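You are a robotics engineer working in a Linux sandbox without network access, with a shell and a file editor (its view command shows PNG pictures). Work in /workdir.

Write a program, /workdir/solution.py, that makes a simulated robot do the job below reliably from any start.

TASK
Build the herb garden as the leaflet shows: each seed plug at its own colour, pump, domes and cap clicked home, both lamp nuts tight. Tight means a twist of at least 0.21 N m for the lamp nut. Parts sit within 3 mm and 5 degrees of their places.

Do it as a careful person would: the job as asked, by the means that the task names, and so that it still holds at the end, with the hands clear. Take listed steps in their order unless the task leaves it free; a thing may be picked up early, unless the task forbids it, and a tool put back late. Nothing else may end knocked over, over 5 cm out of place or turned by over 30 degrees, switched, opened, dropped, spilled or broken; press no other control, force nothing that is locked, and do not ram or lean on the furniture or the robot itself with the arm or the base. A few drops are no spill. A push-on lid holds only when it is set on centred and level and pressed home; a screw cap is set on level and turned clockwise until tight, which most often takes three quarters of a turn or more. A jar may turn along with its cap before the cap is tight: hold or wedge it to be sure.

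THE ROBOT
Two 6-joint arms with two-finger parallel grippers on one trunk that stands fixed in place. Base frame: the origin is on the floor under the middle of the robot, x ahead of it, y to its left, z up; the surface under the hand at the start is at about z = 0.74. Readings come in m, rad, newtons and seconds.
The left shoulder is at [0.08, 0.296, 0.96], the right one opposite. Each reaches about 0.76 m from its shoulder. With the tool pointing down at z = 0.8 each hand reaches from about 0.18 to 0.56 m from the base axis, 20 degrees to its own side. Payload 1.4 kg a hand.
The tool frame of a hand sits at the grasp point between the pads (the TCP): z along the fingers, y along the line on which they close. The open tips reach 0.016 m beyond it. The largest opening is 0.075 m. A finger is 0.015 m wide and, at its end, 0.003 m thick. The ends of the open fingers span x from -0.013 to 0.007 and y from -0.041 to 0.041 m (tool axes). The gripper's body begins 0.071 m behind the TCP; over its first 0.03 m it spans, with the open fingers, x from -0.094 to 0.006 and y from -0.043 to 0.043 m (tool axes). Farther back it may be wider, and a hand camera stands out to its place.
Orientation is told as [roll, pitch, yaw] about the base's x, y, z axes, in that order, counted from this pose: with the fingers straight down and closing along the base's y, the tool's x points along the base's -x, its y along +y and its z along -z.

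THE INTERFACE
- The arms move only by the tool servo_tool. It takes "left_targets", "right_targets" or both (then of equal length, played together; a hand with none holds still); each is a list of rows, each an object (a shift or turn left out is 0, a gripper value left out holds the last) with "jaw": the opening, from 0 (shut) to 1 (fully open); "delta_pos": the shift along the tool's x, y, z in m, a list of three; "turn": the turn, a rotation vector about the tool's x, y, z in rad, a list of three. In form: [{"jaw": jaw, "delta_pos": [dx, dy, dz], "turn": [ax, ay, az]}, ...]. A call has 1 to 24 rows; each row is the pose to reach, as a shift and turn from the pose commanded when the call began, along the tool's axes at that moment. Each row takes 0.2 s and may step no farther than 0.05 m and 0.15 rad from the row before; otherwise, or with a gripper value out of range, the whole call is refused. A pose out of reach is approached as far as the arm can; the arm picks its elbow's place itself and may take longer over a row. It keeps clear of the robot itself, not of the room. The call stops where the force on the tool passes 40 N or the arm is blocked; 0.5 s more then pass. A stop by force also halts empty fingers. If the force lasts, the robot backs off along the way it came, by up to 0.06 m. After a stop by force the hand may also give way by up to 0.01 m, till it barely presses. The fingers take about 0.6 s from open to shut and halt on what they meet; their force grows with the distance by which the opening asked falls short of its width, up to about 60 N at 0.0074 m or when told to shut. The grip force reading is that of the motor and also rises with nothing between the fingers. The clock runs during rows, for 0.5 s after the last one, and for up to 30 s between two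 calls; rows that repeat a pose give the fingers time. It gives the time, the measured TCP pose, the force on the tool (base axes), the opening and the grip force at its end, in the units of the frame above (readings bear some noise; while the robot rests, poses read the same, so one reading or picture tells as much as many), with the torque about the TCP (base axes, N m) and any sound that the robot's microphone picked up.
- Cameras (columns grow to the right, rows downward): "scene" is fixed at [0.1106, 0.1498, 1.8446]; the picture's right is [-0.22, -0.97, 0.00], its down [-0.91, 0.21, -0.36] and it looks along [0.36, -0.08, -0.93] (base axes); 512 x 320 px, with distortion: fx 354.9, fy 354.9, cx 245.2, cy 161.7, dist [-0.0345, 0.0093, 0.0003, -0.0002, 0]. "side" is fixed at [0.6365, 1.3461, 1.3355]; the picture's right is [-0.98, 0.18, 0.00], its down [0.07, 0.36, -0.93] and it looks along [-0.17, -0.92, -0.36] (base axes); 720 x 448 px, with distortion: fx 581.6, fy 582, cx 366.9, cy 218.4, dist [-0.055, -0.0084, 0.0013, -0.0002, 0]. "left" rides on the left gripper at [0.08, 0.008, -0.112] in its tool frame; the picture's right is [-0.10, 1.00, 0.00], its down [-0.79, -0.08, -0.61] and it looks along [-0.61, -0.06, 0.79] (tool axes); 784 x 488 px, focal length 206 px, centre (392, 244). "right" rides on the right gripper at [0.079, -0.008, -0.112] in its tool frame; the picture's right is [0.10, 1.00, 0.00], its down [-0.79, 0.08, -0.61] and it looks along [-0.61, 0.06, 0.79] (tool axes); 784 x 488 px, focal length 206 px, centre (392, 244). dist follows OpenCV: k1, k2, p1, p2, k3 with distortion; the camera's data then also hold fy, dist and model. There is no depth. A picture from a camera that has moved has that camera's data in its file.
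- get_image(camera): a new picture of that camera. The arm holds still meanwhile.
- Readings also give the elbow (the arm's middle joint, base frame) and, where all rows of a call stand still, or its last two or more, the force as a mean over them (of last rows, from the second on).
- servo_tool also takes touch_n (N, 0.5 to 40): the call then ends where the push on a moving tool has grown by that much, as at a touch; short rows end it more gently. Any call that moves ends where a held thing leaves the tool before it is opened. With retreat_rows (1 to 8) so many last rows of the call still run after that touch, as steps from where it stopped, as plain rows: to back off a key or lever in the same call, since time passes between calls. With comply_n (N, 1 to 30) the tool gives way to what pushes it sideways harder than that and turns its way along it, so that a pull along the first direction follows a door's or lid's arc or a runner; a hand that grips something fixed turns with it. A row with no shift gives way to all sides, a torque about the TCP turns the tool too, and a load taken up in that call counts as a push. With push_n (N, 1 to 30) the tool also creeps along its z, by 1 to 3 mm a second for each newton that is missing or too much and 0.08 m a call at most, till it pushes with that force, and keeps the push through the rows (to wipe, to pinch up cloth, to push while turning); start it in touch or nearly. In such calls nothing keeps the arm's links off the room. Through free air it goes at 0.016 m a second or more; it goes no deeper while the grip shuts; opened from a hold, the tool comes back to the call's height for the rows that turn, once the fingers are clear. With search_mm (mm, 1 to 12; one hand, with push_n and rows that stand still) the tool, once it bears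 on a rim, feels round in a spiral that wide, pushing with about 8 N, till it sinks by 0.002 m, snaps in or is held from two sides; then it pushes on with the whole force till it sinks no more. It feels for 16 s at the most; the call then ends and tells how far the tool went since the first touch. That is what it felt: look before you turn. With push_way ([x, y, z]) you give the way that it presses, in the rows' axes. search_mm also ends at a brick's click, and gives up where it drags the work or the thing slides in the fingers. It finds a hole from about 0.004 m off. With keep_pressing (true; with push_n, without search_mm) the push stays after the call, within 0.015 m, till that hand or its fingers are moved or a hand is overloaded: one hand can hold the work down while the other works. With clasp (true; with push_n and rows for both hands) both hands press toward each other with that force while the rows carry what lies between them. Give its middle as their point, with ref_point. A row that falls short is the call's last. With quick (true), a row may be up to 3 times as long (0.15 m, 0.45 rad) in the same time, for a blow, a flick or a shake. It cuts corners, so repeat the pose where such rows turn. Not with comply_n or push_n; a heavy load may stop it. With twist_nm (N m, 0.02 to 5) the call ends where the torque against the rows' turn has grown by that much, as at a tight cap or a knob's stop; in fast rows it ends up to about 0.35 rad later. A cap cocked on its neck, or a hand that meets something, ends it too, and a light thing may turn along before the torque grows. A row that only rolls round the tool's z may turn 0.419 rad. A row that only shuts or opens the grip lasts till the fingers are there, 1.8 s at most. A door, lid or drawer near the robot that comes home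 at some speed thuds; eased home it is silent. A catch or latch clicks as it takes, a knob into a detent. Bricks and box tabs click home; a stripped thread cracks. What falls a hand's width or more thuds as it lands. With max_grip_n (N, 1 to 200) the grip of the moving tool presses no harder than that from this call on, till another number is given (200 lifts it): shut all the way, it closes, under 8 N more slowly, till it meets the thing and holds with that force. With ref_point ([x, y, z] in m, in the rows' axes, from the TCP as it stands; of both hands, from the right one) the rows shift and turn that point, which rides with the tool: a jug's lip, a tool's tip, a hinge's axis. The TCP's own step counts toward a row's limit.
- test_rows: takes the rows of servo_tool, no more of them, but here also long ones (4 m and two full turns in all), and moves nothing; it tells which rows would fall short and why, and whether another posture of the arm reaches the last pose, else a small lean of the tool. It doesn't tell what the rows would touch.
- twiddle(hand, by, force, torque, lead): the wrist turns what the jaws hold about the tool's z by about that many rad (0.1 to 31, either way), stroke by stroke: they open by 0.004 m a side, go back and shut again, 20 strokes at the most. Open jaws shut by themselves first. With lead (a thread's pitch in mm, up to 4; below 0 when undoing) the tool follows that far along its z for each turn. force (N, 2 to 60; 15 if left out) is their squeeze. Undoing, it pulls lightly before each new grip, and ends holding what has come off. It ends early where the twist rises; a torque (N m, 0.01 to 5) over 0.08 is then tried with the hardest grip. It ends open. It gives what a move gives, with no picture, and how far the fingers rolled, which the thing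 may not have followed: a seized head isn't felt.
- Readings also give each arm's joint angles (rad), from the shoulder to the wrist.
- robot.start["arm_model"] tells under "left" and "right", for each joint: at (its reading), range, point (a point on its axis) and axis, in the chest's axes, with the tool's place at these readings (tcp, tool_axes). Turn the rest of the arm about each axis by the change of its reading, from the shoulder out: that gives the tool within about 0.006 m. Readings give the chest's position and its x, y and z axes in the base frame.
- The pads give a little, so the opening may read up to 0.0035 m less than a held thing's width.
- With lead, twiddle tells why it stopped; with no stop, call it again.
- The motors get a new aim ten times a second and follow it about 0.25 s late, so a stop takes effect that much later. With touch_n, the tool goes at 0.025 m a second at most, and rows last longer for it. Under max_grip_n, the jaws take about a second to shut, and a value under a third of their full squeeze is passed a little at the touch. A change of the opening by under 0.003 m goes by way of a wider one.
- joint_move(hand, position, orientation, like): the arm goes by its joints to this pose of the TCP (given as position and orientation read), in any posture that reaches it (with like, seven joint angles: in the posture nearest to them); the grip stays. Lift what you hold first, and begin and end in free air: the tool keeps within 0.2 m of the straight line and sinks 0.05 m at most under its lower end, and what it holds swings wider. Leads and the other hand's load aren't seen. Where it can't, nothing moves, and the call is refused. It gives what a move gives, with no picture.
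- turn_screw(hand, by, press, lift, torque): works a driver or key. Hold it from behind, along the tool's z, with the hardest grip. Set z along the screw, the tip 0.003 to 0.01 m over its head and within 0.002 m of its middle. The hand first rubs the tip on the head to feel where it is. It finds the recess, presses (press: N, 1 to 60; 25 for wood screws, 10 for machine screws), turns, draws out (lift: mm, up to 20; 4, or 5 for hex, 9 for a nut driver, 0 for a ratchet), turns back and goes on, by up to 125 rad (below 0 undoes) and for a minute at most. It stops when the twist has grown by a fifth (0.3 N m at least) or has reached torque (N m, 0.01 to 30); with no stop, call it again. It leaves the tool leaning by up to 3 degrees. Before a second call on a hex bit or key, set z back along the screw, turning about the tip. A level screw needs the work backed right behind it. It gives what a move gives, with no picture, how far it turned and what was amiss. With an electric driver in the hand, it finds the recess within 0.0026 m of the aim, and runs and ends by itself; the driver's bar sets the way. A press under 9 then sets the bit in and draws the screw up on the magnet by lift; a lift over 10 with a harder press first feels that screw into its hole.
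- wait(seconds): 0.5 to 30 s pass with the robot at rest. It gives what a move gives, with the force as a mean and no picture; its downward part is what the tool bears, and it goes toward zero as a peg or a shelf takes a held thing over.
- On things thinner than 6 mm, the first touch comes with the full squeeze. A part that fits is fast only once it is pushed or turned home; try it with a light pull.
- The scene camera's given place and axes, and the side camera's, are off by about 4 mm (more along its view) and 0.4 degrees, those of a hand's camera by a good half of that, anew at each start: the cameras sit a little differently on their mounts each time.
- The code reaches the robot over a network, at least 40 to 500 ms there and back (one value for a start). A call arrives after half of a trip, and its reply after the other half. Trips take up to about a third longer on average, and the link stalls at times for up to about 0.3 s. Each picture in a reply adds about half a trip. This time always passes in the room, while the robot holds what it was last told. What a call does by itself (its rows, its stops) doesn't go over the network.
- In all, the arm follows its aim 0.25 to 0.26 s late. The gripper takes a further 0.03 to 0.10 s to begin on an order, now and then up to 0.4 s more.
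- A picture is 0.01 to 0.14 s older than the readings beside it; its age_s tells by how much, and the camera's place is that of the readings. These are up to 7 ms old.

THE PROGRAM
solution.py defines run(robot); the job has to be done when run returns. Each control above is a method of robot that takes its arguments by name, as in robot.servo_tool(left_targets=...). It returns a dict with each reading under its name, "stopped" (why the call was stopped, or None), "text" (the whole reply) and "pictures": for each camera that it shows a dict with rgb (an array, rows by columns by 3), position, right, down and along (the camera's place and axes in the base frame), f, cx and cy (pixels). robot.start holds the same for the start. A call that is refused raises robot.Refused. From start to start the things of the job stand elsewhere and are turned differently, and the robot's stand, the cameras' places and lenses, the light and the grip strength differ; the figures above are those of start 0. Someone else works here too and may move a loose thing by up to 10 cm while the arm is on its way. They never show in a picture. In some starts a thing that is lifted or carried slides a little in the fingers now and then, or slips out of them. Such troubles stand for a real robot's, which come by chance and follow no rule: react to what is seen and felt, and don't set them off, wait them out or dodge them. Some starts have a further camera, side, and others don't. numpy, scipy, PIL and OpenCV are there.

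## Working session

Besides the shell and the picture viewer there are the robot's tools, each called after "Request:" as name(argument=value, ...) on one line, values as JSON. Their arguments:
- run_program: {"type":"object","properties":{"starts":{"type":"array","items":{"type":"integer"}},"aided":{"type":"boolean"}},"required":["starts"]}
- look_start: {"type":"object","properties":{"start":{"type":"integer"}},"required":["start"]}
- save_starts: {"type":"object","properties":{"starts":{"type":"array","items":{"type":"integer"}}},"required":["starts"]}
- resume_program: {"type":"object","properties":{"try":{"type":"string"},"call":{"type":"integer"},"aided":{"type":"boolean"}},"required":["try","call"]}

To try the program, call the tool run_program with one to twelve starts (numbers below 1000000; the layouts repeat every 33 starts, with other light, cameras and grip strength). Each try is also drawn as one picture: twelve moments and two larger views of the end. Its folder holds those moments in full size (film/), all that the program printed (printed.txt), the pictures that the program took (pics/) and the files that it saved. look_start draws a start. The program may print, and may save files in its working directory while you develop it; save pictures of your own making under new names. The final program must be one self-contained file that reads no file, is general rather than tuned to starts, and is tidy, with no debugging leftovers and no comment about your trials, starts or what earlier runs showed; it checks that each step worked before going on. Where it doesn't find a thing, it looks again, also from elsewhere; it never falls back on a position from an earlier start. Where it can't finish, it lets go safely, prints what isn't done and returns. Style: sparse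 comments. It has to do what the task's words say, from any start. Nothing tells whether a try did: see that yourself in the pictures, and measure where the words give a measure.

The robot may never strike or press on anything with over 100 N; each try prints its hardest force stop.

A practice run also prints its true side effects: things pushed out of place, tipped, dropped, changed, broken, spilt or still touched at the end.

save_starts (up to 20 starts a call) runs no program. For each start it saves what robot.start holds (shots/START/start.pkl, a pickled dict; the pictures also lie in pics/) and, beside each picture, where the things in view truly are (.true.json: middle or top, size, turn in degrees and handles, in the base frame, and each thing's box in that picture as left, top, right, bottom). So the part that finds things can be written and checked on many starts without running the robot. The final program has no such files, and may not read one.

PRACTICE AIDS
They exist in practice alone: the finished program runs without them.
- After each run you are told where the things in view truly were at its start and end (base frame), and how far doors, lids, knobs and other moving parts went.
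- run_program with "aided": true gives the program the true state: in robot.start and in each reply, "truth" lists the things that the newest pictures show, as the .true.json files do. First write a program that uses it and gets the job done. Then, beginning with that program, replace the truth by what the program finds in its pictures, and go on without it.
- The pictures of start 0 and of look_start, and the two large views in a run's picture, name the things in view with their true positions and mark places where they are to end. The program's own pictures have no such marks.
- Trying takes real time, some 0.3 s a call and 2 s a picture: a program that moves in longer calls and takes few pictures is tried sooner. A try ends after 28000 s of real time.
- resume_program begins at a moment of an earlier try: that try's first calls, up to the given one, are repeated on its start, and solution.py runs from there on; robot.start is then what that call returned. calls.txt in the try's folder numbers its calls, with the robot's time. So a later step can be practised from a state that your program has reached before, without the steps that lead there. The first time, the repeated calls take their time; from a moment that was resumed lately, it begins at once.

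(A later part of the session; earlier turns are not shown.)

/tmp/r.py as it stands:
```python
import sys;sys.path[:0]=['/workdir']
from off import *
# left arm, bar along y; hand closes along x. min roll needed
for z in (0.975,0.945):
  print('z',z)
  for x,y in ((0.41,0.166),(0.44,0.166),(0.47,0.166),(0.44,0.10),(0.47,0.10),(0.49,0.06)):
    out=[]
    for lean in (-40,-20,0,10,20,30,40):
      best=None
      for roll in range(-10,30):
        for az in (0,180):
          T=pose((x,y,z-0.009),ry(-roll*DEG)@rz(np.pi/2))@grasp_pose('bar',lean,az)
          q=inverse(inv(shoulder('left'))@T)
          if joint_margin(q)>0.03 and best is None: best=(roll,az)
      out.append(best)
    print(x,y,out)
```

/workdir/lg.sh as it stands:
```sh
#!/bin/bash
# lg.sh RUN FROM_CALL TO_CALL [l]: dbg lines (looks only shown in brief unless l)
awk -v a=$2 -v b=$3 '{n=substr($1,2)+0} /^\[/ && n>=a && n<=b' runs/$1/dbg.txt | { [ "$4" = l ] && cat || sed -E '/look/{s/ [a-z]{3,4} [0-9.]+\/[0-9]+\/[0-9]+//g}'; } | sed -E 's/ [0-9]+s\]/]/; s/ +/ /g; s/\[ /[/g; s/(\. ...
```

```bash
cd /workdir && ./lg.sh 041_start281 221 300 | grep -v "line up\|tight route\|TOUR" | cut -c1-130 | head -70; ./lg.sh 040_start340 560 600 | grep -v "line up\|tight route\|TOUR" | cut -c1-130
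```

```text
[221] sought bar 0.55 0.91 [0.91 -0.61 0.31 -6.33 0.96 -0.17]
[221] sought bar 0.55 0.99 [-0.17 4.41 1.65 11.08 -0.62 0.24]
[221] sought dome 0.55 0.97 [-9.93 7.34 0.02 -0.04 0.03 0.39]
[221] in its seat? 0.17
[221] found post [0.53 -0.32 0.74] 0.39 90
[229] reconsidered post was 0.65 [('0.65', [-0.5, -0.9, 0.0]), ('0.65', [-0.5, -0.9, 0.0]), ('0.53', [0.5, 0.9, 0.0]), ('0.53', [0
[229] in seat [537.41 -35.64 -119.89] [49.07 -29.56]
[229] pick dome right lean 10 cost 0.3 [0.48 -0.34 0.74 ]
[231] look r DOME 0.94/98/0
[231] approach [0.13 -0.63 -1.62]
[232] approach [0.32 -0.47 0.11]
[233] gripped dome [-2.29] spare 26
[235] look r DOME 0.96/77/0
[235] in hand [-0.42 0.01 1.21 -0.10 -0.44 0.04]
[235] set down dome [0.33 -0.48 0.74 ]
[237] look r DOME 0.97/88/0
[238] approach [1.26 -1.02 -0.99]
[241] look r DOME 0.98/112/0
[241] pick nut right lean 10 cost 1.9 [0.42 -0.48 0.74 ]
[243] look r NUT 0.94/76/0
[243] approach [0.67 -1.46 0.33]
[244] approach [0.29 1.10 -0.49]
[245] gripped nut [-2.70] spare 26
[247] look r NUT 0.94/52/0
[247] in hand [0.59 0.02 0.70 0.25 -0.13 -0.08]
[247] set down nut [0.41 -0.53 0.74 ]
[249] look r NUT 0.95/53/0
[250] approach [0.87 -0.48 -0.27]
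[253] look r NUT 0.95/76/0
[253] pick dome right lean 20 cost 1.5 [0.58 -0.36 0.74 ]
[255] look r DOME 0.97/101/0
[255] approach [-0.63 -4.89 -0.02]
[256] approach [0.36 1.41 0.38]
[257] approach [0.82 -0.52 -0.04]
[258] gripped dome [-1.59] spare 20
[260] look r DOME 0.93/64/0
[260] in hand [0.98 0.00 0.11 0.00 -0.72 -0.00]
[260] set down dome [0.44 -0.35 0.74 ]
[262] look r DOME 0.96/73/0
[263] approach [0.24 -0.76 -0.45]
[266] look r DOME 0.95/105/1
[266] stretch [-0.01 0.00 0.08] [-0.13 0.97 1.30 0.90 -0.04 1.16]
[266] pick post right lean None cost 4.7 [0.53 -0.32 0.74]
[268] look r POST 0.96/165/5
[268] approach [1.34 3.19 -0.29]
[269] approach [0.81 -0.52 -0.03]
[270] gripped post [np.float64(-1.78)] spare 20
[272] look r POST 0.92/111/4
[272] in hand [0.63 -0.00 1.68 0.79 1.52 -0.02]
[272] set down post [0.51 -0.45 0.74]
[274] look r POST 0.90/109/3
[275] look l POST 0.00/0/0
[276] approach [-1.86 2.62 -17.43]
[277] approach [-1.98 2.47 -13.30]
[277] MISHAP in hand the post met something on its way down
[280] look r POST 0.87/134/3
[280] set down post [0.51 -0.45 0.74]
[282] look r POST 0.94/101/10
[283] look l POST 0.00/0/0
[284] approach [0.45 2.89 -16.99]
[285] approach [-0.28 2.21 -11.34]
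[285] MISHAP in hand the post met something on its way down
[288] look r POST 0.82/100/4
[288] set down post [0.51 -0.45 0.74]
[290] look r POST 0.97/98/9
[291] look l POST 0.00/0/0
[292] approach [-2.88 3.69 -18.99]
[293] approach [-4.41 5.07 -13.83]
[293] MISHAP in hand the post met something on its way down
[294] MISHAP post 1 the post met something on its way down
[560] sunk 7.6
[561] >> heard: snap
[561] pressed 16 [1.00 -0.55 0.20 0.12 0.39 0.04] True
[561] down [-1.02 0.57 -0.56]
[563] SAVED cap
[563] in seat [573.68 -52.69 -31.54] [-0.05 0.42]
[563] pick post right lean 57 cost 3.6 [0.42 -0.40 0.74]
[566] look r POST 0.87/135/1
[567] approach [0.24 1.53 -1.38]
[568] approach [-0.24 0.58 -1.40]
[569] gripped post [-0.50] spare 26
[571] look r POST 0.94/159/0
[571] in hand [-1.06 -0.02 -1.64 0.09 -0.41 -0.04]
[571] set down post [0.33 0.30 0.74 ]
[573] watch -30
[575] look r POST 0.86/159/0
[576] look l POST 0.94/109/4
[577] approach [-1.92 -3.59 -6.58]
[578] approach [-1.67 -2.18 -2.07]
[579] approach [-2.69 -4.12 -6.34]
[579] MISHAP in hand the post met something on its way down
[582] look r POST 0.79/120/2
[582] set down post [0.33 0.30 0.74 ]
[584] watch -30
[586] look r POST 0.81/156/0
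[587] look l POST 0.94/108/7
[588] approach [0.78 1.57 -2.22]
[589] approach [-2.44 -3.66 -9.34]
[589] MISHAP in hand the post met something on its way down
[592] look r POST 0.85/162/3
[592] set down post [0.33 0.30 0.74 ]
[594] watch -30
[596] look r POST 0.87/160/0
[597] look l POST 0.94/108/2
[598] approach [-0.52 -2.33 -6.37]
[599] approach [-0.28 -4.14 -5.64]
[600] approach [-1.79 -3.29 -5.12]
```

```bash
cd /workdir && ls -d runs/039_* runs/038_* runs/037_* runs/036_*; cat exp/r.py; cat exp/top.py; cat exp/layouts.txt | tr '\n' ' '
```

```text
runs/036_start317
runs/037_start317
runs/038_start317
runs/039_start127
runs/039_start160
runs/039_start193

def main(robot):
    G = Gardener(robot); G.survey()
    d = max(G.world.all('dome'), key=lambda t: t.T[0, 3]); dbg('far', d.T[:3, 3])
    try: G.park(d, [], [])
    finally: G.look(G.right, d)
import sys;sys.path[:0]=['/workdir','/workdir/exp']
import off
from fake import *
def top(G,s=600):
    im=np.full((int(.72*s),int(1.3*s),3),255,np.uint8);px=lambda p:np.int32(np.c_[(0.65-p[:,1])*s,(0.9-p[:,0])*s])
    b=G.world.bounds;cv2.rectangle(im,*map(tuple,px(b).tolist()),(200,220,240),-1)
    for t in sorted(G.world.things,key=lambda t:t.middle[2]):
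        for so in t.shape.solids:
            h=cv2.convexHull(px(carry(t.T,so.body.corners)));cv2.fillConvexPoly(im,h,[float(x) for x in np.nan_to_num(so.colour,nan=220)[::-1]]);cv2.polylines(im,[h],True,(0,0,0))
    for a in G.arms:
        for r in (.476,.56,.64,.7): cv2.circle(im,tuple(px(a.model.base.T[None,:3,3])[0].tolist()),int(r*s),(255,160,160))
        for p in px(arm_balls(a,a.q,a.width)): cv2.circle(im,tuple(p.tolist()),1,(0,0,255))
    return im
def until_fail(run):
    off.dbg=lambda *a:None;off.fit=fit;G=fake(run);off.fit=lambda v,T,*a:Match(raised(T,0.005),1)
    try: G.build()
    except Mishap as e: print(run,e)
    return G
if __name__=='__main__':
    ims=[]
    for run in sys.argv[1:]:
        G=until_fail(run);ims.append(top(G,520))
        for t in G.world.all('dome'):
            if not t.parent: print(t.T[:3,3],'r %.3f'%norm((t.T-G.right.model.base.T)[:2,3]),len(G.any_holds(t,t.T)))
    ims+=[ims[0]*0]*(len(ims)%2)
    cv2.imwrite('/workdir/v/b.png',np.vstack([np.hstack(ims[i:i+2]) for i in range(0,len(ims),2)]))
012_start10 012_start4 013_start0 013_start1 013_start21 013_start3 013_start8 022_start35 022_start71 022_start72 024_start106 024_start108 024_start110 024_start111 024_start112 024_start113 024_start114 024_start115 024_start116 024_start117 024_start118 024_start119 025_start121 025_start122 025_start123 025_start124 025_start125 025_start126 025_start127 025_start128 025_start129 025_start130 025_start131 026_start178 
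```

```bash
cd /workdir && wc -l src/*.py && ls runs | tail -15
```

```text
   174 src/01_base.py
   176 src/02_belief.py
   124 src/03_solids.py
   104 src/04_parts.py
   200 src/05_view.py
    89 src/06_calib.py
   371 src/07_world.py
   206 src/08_arm.py
   195 src/09_motion.py
   191 src/10_grasps.py
   364 src/11_hands.py
   418 src/12_job.py
  2612 total
040_start334
040_start340
040_start350
041_start264
041_start265
041_start267
041_start271
041_start272
041_start273
041_start278
041_start279
041_start281
041_start283
041_start289
041_start299
```

```bash
cd /workdir && cat src/11_hands.py
```

```text
# ---------------------------------------------------------------- picking and placing

Aim = namedtuple('Aim', 'point mark turn')
# A rim on which a part can catch: its height over the seat, the play there, how far is past it and how far to push (mm).
Gate = namedtuple('Gate', 'height play bite depth', defaults=[2.5, 7.5])
HOPS = np.array([(0, 0), (0, 0), (1, 0), (-1, 0), (0, 1), (0, -1), (2, 0), (-2, 0), (0, 0), (1, 1), (-1, -1),
                 (1, -1), (-1, 1), (3, 0), (-3, 0)])
CLEAR = 7 * MM
CLICK = 16
NEARLY = (9 * MM, 14 * DEG)
# The deck's way in: row, the low corner's offsets (mm), tilt along and across (degrees), push along, across and down (N).
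NESTING = np.array([(0, 7, 3, 3, 2.5, 5, 0, 0, 0), (3, 0, 3, 3, 2.5, 5, 2, 0, 0), (5, 0, 3, 3, 2.5, 5, 2, 0, 0),
                    (9, 0, 3, 2.5, 0, 5, 2, 0, 0), (10, 0, 3, 2.5, 0, 5, 2, 0, 0), (12, 0, 0, 2.5, 0, 5, 0, 2, 0),
                    (14, 0, 0, 2, 0, 5, 0, 2, 0), (19, 0, 0, 0, 0, 0, 0, 2, 0), (20, 0, 0, 0, 0, 0, 0, 1.5, 4),
                    (22, 0, 0, 0, 0, 0, 0, 0, 4), (23, 0, 0, 0, 0, 0, 0, 0, 0)])


class Seat(Frame):
    """Where a part ends, what it passes on its way in, how far the hand may lean and how hard it pushes."""

    def __init__(self, anchor, kind, place, gates, lean, force=0):
        self.parent, self.local = anchor, pose(np.array(place) * MM)
        self.kind, self.gates, self.force = kind, gates, force
        self.overhead = gates[0].height * MM + 0.02
        self.leans = [angle for angle in LEANS + STEEP_LEANS if abs(angle) <= lean]

    def bears(self, thing, above=3.2 * MM, tilt=7 * DEG):
        off = inv(self.T) @ thing.T
        x, y, z = carry(off, thing.shape.centre) - thing.shape.centre
        turned = thing.kind in SYMMETRY and abs(wrap(yaw_of(off), SYMMETRY[thing.kind] * DEG)) > tilt
        dbg('  in seat', np.array([x, y, z]) / MM, off[:2, 2] / DEG)
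        return np.hypot(x, y) < 3.2 * MM and z < above and tilt_of(off) < tilt * min(1, 0.05 / thing.shape.radius) and not turned

    def take(self, thing):
        """Ties a part to the seat, with the little play that it has there."""
        off = inv(self.T) @ thing.T
        shift = np.clip(off[:3, 3], -0.6 * MM, 0.6 * MM) * (1, 1, 0)
        thing.parent, thing.local = self.parent, self.local @ pose(shift, rz(yaw_of(off)))
        sway = 1 if thing.kind == 'post' else 0.2
        thing.forget(thing.shape.millimetre * (0.4, 0.4, 0.15, sway, sway, 0.4))


class Handler(Planner):
    """Picks parts up, sets them down and fits them."""

    def confirm(self, arm, *things):
        for thing, match in zip(things, self.look(arm, *things)):
            if thing.denied(match):
                raise Mishap(f'the {thing.kind} is not where it should be')

    def approach(self, goals, level=1.5 * MM, upright=1.8 * MM, step=0.012):
        self.glide(goals, step)
        self.correct(goals, level, upright)

    def correct(self, goals, level, upright):
        """Nudges hands till they are near enough to their poses."""
        bias = dict.fromkeys(goals, 0)
        for attempt in range(5):
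            misses = {arm: T[:3, 3] - arm.T[:3, 3] for arm, T in goals.items()}
            dbg('  approach', *[m / MM for m in misses.values()])
            far = [arm for arm, miss in misses.items() if abs(miss[2]) > upright or norm(miss) > 0.009]
            near = [arm for arm, miss in misses.items() if norm(miss[:2]) > level]
            if attempt and min(miss[2] for miss in misses.values()) < -6 * MM:
                return
            if far:
                bias.update({arm: np.clip(bias[arm] + 0.5 * misses[arm][2], -0.005, 0.005) for arm in far})
                self.follow({arm: [arm.solve(raised(goals[arm], bias[arm] + rise)) for rise in (0.009, 0.01, 0.004, 0)]
                             for arm in far})
            elif near:
                self.trim({arm: goals[arm] for arm in near}, {arm: arm.T[:3, 3] for arm in near}, False)
            else:
                return

    def opening(self, thing, hold):
        """The opening that keeps the fingers midway between a part and its neighbours."""
        q, things, spare = hold.arm.solve(thing.T @ hold.G), self.obstacles(thing), SPARE
        while spare < 0.025 and clearance(arm_balls(hold.arm, q, hold.width + 2 * spare), things, 0) > MM:
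            spare += 3 * MM
        return min(hold.width + spare, OPEN)

    def grasp(self, thing, *holds):
        """Closes one hand or both on a part."""
        def goals(rise):
            return {hold.arm: raised(thing.T @ hold.G, rise) for hold in holds}

        world, rise, width = self.world, hover_height(thing.kind), holds[0].width
        arms, opening = list(goals(0)), min(self.opening(thing, hold) for hold in holds)
        self.go({arm: arm.solve(T) for arm, T in goals(rise).items()}, opening)
        thing.loosen(doubt((0.5, 0.5, 0), 0), np.eye(4))
        for arm in arms:
            match, = self.look(arm, thing)
            if thing.denied(match, 0.66 if thing.kind in SMALL and world.trust(thing.kind, thing.T) == 1 else SEEN):
                world.distrust(thing, max(0.5, match.support / 0.7))
                raise Mishap(f'the {thing.kind} is not where it was seen')
        things = self.obstacles(thing) if len(holds) == 1 else []
        if any(self.rate(arm, [T], width + SPARE - MM, 0, things, 0.002)[0] == np.inf for arm, T in goals(0.5 * MM).items()):
            raise Surprise(f'the {thing.kind} cannot be gripped as planned')
        leeway = np.clip((opening - width) / 2 - 4.5 * MM, 2.5 * MM, 4.5 * MM)
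        self.correct(goals(rise), leeway, 6 * MM)
        self.approach(goals(0), *(3 * MM, 3 * MM, 0.006) * (len(holds) > 1))
        self.shut(arms, GRIPS[thing.kind].force)
        dbg('gripped', thing.kind, [(arm.width - width) / MM for arm in arms], 'spare %.0f' % ((opening - width) / MM))
        if any(abs(arm.width - width + MM) > 4 * MM for arm in arms):
            self.jaws(arms, opening)
            world.distrust(thing, 0.9)
            raise Mishap(f'the fingers did not close on the {thing.kind}')

    def sunken(self, thing):
        """How far a part stands below the top of what is close around it."""
        balls = shape_balls(thing.T, thing.shape)
        tops = [carry(other.T, other.shape.corners)[:, 2].max() for other in self.obstacles(thing)
                if other.kind != 'leaflet' and clearance(balls, [other], 0) < 2 * MM]
        return max(tops + [TABLE]) - balls[:, 2].min()

    def pick(self, thing, hold):
        arm = hold.arm
        dbg('pick', thing.kind, arm.side, 'lean', hold.lean, 'cost %.1f' % hold.cost, thing.T[:3, 3])
        self.grasp(thing, hold)
        slid = difference(inv(thing.T) @ arm.T, hold.G) * (1, 0, 1, 0, 1, 0)
        thing.parent, thing.local, arm.held = arm, small(slid) @ inv(hold.G), thing
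        thing.forget(0)
        thing.loosen(doubt((0.9, 0.4, 0.9), (0.7, 0.9, 1)), arm.T)
        self.rise([arm], max(0.03, self.sunken(thing) + 0.012))
        self.unsettle(arm)
        self.confirm(arm, thing)
        dbg('  in hand', difference(hold.G, inv(thing.local)) / doubt(1, 1))

    def unsettle(self, arm):
        """Allows for a held part having shifted between the pads; a post can slide till they close on its stud."""
        thing = arm.held
        if not arm.laden:
            raise Mishap(f'the {thing.kind} has slipped out of the fingers')
        slid = SHOULDER + 7 * MM - carry(inv(thing.local), PAD)[2]
        if thing.kind == 'post' and arm.width < 0.01 and slid > 5 * MM:
            thing.local = thing.local @ pose(-slid * EZ)
            thing.loosen(doubt((2, 2, 4), 2))
        thing.loosen(doubt((0.8, 0.1, 0.8), (0.2, 0.8, 0.2)), arm.T)

    def release(self, arm):
        thing, arm.held = arm.held, None
        thing.attach(None)
        thing.loosen(doubt(1.5, 1.5 * min(1, 0.04 / thing.shape.radius)))
        self.jaws([arm], arm.width + SPARE)
        self.rise([arm], hover_height(thing.kind))

    def landed_early(self, arm, height):
        """Pictures hardly show that a post has slid lengthwise in the grip; where it lands does."""
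        if arm.held.kind == 'post':
            arm.held.local = inv(arm.T) @ raised(arm.held.T, -height)
            arm.held.loosen(doubt((1, 1, 1.5), 0))
        raise Mishap(f'the {arm.held.kind} met something on its way down')

    def lower(self, arm, T, gap, *tolerances):
        """Brings a held part down to a gap over the pose in which it touches."""
        self.approach({arm: raised(T, gap) @ inv(arm.held.local)}, *tolerances)
        height = (arm.held.T - T)[2, 3]
        if height > gap + 5.5 * MM:
            self.landed_early(arm, height)

    def best_spin(self, arm, T, rise):
        """Of the turns that leave a held part alike, the one that suits the arm best at this pose."""
        thing = arm.held
        spins = [pose(R=rz(angle * DEG)) for angle in range(0, 360, SYMMETRY.get(thing.kind, 10))]
        poses = [T @ spin @ inv(thing.local) for spin in spins]
        costs = self.rate(arm, poses, arm.width + SPARE - 3 * MM, rise - 5 * MM, self.obstacles(thing), 0.004)
        costs += [20 * abs(hand_pose[2, 1]) for hand_pose in poses]
        if costs.min() == np.inf:
            raise Mishap(f'the {thing.kind} cannot be brought there in this grip')
        return spins[costs.argmin()]

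    def watch(self, arm, post):
        """Brings a hand's camera to see from the side how the post hangs in the other hand."""
        x, y, _ = post.parent.T[:3, 1] * -np.sign(post.parent.T[1, 1] * arm.sign)
        camera = pose(-0.3 * EX, rz(23 * DEG * arm.sign) @ ry(-45 * DEG) @ DOWN) @ pose(-arm.camera.local[:3, 3])
        for turn in (34, 27, 40, 15, 0, -15, -30, -45):
            T = pose((*post.T[:2, 3], TABLE + 0.23), rz(np.arctan2(y, x) + turn * DEG * arm.sign)) @ camera
            if self.rate(arm, [T], 0.01, 0, self.obstacles(), 0.04)[0] < np.inf:
                dbg('  watch', turn)
                return self.follow({arm: self.route(arm, arm.solve(T), 0)}, 0.01)

    def regard(self, arm, *things):
        """Looks at things and at a held part; at a post also with the other hand."""
        self.confirm(arm, *things, arm.held)
        if arm.held.kind == 'post':
            self.unsettle(arm)
            self.look(self.other(arm), *things, arm.held)

    def convey(self, arm, T, *things):
        """Carries a held part to a pose and looks how it has borne the way."""
        self.go({arm: arm.solve(T @ inv(arm.held.local))})
        if arm.held.kind == 'post':
            self.watch(self.other(arm), arm.held)
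        self.unsettle(arm)
        self.regard(arm, *things)

    def set_down(self, arm, T):
        thing = arm.held
        T = T @ self.best_spin(arm, raised(T, 3 * MM), 0.03)
        dbg('set down', thing.kind, T[:3, 3])
        self.convey(arm, raised(T, 0.025))
        self.lower(arm, T, 0, 6 * MM, 1.8 * MM)
        if thing.kind == 'post':
            self.regard(arm)
            dbg('  standing', difference(T, thing.T) / doubt(1, 1))
            if tilt_of(inv(T) @ thing.T) > 3 * DEG > tilt_of(T):
                raise Mishap('the post would not stand')
        self.release(arm)
        self.confirm(arm, thing)
        self.world.ground(thing, carry(T, thing.shape.corners)[:, 2].min())

    def line_up(self, sight, play, hop=(0, 0)):
        """Puts held points where lowering the shoulders alone will bring them to their marks."""
        seen = tight = play < 1.2 * MM
        pushes = dict.fromkeys(self.arms, 0)
        for attempt in range(30):
            aims, goals, worst = sight(seen), {}, 0
            away = next(unit((aim.mark - arm.camera.T[:3, 3]) * (1, 1, 0)) for arm, aim in aims.items())
            for arm, (point, mark, turn) in aims.items():
                sinking = arm.levers(point)[:3, 1]
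                miss = mark - point - sinking * (mark - point)[2] / sinking[2]
                miss += 1.3 * play * (hop[0] * away + hop[1] * cross(EZ, away))
                pushes[arm] = miss + 0.5 * pushes[arm] * (miss * pushes[arm] > 0) * (len(aims) > 1)
                goals[arm] = pose(point + pushes[arm], rz(turn)) @ pose(-point) @ arm.T
                worst = max(worst, norm(miss) + abs(turn) * arm.held.shape.high[0])
                dbg('  line up', 'seen' * seen, miss[:2] / MM, 'turn %.2f tilt' % (turn / DEG), arm.held.T[2, :2] / DEG, 'height %.1f' % ((point - mark)[2] / MM))
            near = bool(worst < play * (1 + 0.05 * attempt * len(aims) ** 2))
            if self.clicked or near and (seen or not tight):
                return aims
            seen = near
            if not near and min((point - mark)[2] for point, mark, _ in aims.values()) < 2 * MM:
                self.dip(aims, -CLEAR)
            elif not near and len(goals) > 1:
                self.glide(goals)
            elif not near:
                turning = any(abs(aim.turn) * arm.held.shape.high[0] > play / 4 for arm, aim in aims.items())
                self.trim(goals, {arm: aim.point for arm, aim in aims.items()}, turning)
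        raise Mishap('a part cannot be lined up with its place')

    def dip(self, aims, depth):
        """Moves the shoulders till the held points should be this far under their marks. Tells how far they are."""
        ways, points = {}, {arm: carry(inv(arm.T), aim.point) for arm, aim in aims.items()}
        for arm, (point, mark, _) in aims.items():
            step = np.eye(6)[1] * (mark[2] - depth - point[2]) / arm.levers(point)[2, 1]
            ways[arm] = list(np.linspace(arm.q, arm.q + step, 4)[1:])
        self.follow(ways)
        return min(aim.mark[2] - carry(arm.T, points[arm])[2] for arm, aim in aims.items())

    def enter(self, sight, gate):
        """Lowers a held part past a rim; when it lands on the rim, lifts it and tries anew close by."""
        for hop in HOPS:
            aims = self.line_up(sight, gate.play * MM, hop)
            for depth in (7.5, gate.depth):
                sunk = self.dip(sight(False), depth * MM)
                dbg('  sunk %.1f' % (sunk / MM))
                if self.clicked or sunk > gate.bite * MM:
                    return
            if sunk < -4 * MM:
                self.landed_early(next(iter(aims)), -sunk)
            self.dip(sight(False), -CLEAR)
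            for arm in aims:
                self.unsettle(arm)
            sight(gate.play >= 1.2)
        raise Mishap('a part does not go into its place')

    def thread(self, arm, seat):
        """Brings a held part over its seat and down past the rims there. Returns its turn on the seat."""
        def sight(anew, height):
            if anew and thing.kind == 'dome':
                self.glance(arm, thing, seat.parent)  # What shows through a dome would mislead.
            elif anew:
                self.regard(arm, seat.parent)
            turn = wrap(yaw_of(seat.T @ spin) - yaw_of(thing.T)) * (thing.kind in SYMMETRY)
            return {arm: Aim(thing.T[:3, 3], carry(seat.T, EZ * height), turn)}

        thing = arm.held
        spin = self.best_spin(arm, raised(seat.T, 3 * MM), seat.overhead)
        self.convey(arm, raised(seat.T @ spin, seat.overhead), seat.parent)
        for gate in seat.gates:
            self.lower(arm, raised(seat.T @ spin, gate.height * MM), CLEAR, 9 * MM, 4 * MM, 0.006)
            self.enter(functools.partial(sight, height=gate.height * MM), gate)
        return spin

    def nest(self, arm, seat):
        """Lays the deck in with one corner first, and lets it down while it leans on the tank's end, then on its side."""
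        def tilted(x, y, height, along, across):
            R = ry(toward[0] * along * DEG) @ rx(-toward[1] * across * DEG)
            return seat.T @ corner @ pose((EZ - toward) * (x, y, height) * MM, R) @ inv(deck.local @ corner)

        deck, toward = arm.held, np.array([arm.sign * np.sign(seat.T[1, 0]), -np.sign(seat.T[0, 1]), 0])
        corner = pose(toward * deck.shape.high)
        self.go({arm: arm.solve(tilted(7, 3, 30, 2.5, 5))})
        for height in (16, 3):
            self.unsettle(arm)
            self.confirm(arm, seat.parent, deck)
            self.approach({arm: tilted(7, 3, height, 2.5, 5)}, 2.5 * MM, 2 * MM, 0.005)
            dbg('  corner', (inv(seat.T @ corner) @ deck.T @ corner)[:3, 3] * (toward + EZ) / MM, deck.T[2, :2] / DEG)
        rows = np.array([np.interp(np.arange(1, 25), NESTING[:, 0], column) for column in NESTING.T[1:]]).T
        way = [arm.solve(tilted(*row[:5])) for row in rows]
        pushes = rows[:, 5:] * (toward - EZ) @ seat.T[:3, :3].T
        self.play({arm: [aim + arm.pushing(q, push, seat.T[:3, 3]) - q for q, aim, push in zip(way, arm.lead(way), pushes)]})
        dbg('  nested', difference(seat.T, deck.T) / doubt(1, 1))
        seat.parent.loosen(doubt((2, 2, 0), (0, 0, 0.5)))
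        self.unsettle(arm)
        self.confirm(arm, seat.parent, deck)
        dbg('  in seat', difference(seat.T, deck.T) / doubt(1, 1))
        if carry(inv(seat.T) @ deck.T, deck.shape.solids[0].body.corners)[:, 2].max() > 0.01:
            raise Mishap('the deck lies on the rim of the tank')

    def press(self, arm, T, point, forces):
        """Goes straight to a pose and pushes down there through a point, harder each time till it clicks."""
        for force in forces:
            way = arm.line(T, 0.004)
            pushes = [arm.pushing(way[-1], -force * share * EZ, point) for share in (0.25, 0.5, 0.75, 1, 1, 1, 1, 0.6, 0.2)]
            self.play({arm: arm.lead(way) + pushes + way[-1:]})
            dbg('  pressed', force, difference(T, arm.T) / doubt(1, 1), self.clicked)
            if self.clicked:
                break
        self.world.the('tank').loosen(doubt((0.7, 0.7, 0), (0, 0, 0.2)))

    def tamp(self, arm, thing, seat):
        """Presses a part that has not clicked yet home with the fingertips."""
        self.confirm(arm, seat.parent, thing)
        T = pose(seat.T[:3, 3], rz(yaw_of(thing.T)))
        holds = self.holds(thing, T, (10, 20), [arm], rise=0.04)
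        if holds and seat.bears(thing, *NEARLY):
            top = max(solid.body.corners[:, 2].max() for solid in thing.shape.solids if solid.body.corners[:, 0].max() > 0.01)
            T = raised(T @ holds[0].G, top - GRIPS[thing.kind].tips * MM)
            self.approach({arm: raised(T, 0.016)}, 1.5 * MM, 3 * MM)
            self.jaws([arm], 0.016)
            self.press(arm, T, seat.T[:3, 3], (CLICK, 24, 32))
            self.rise([arm], 0.02)
        if not self.clicked:
            self.world.distrust(thing, 0.9)
            raise Mishap(f'the {thing.kind} did not click home')

    def insert(self, arm, seat):
        """Brings a held part all the way into its seat and lets go of it."""
        thing, spin = arm.held, np.eye(4)
        if thing.kind == 'deck':
            self.nest(arm, seat)
        else:
            spin = self.thread(arm, seat)
            T = seat.T @ spin @ inv(thing.local)
            if seat.force:
                self.press(arm, T, seat.T[:3, 3], [seat.force] + [24] * (seat.force == CLICK))
            else:
                self.glide({arm: raised(T, MM)}, 0.004)
        dbg('  down', (thing.T - seat.T)[:3, 3] / MM)
        if seat.force and not self.clicked and not seat.bears(thing, (1.5 if seat.force == CLICK else 3.2) * MM):
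            raise Mishap(f'the {thing.kind} does not go all the way down')
        self.release(arm)
        thing.parent, thing.local = seat.parent, seat.local @ spin
        thing.forget(0.7 * thing.shape.millimetre)
        thing.attach(None)

    def secure(self, arm, thing, seat):
        """Checks a part that lies in its seat, and presses it home if it still has to click."""
        if seat.force != CLICK:
            self.confirm(arm, seat.parent, thing)
            if not seat.bears(thing):
                raise Mishap(f'the {thing.kind} does not sit in its place')
        elif not self.clicked:
            self.tamp(arm, thing, seat)
        seat.take(thing)
```

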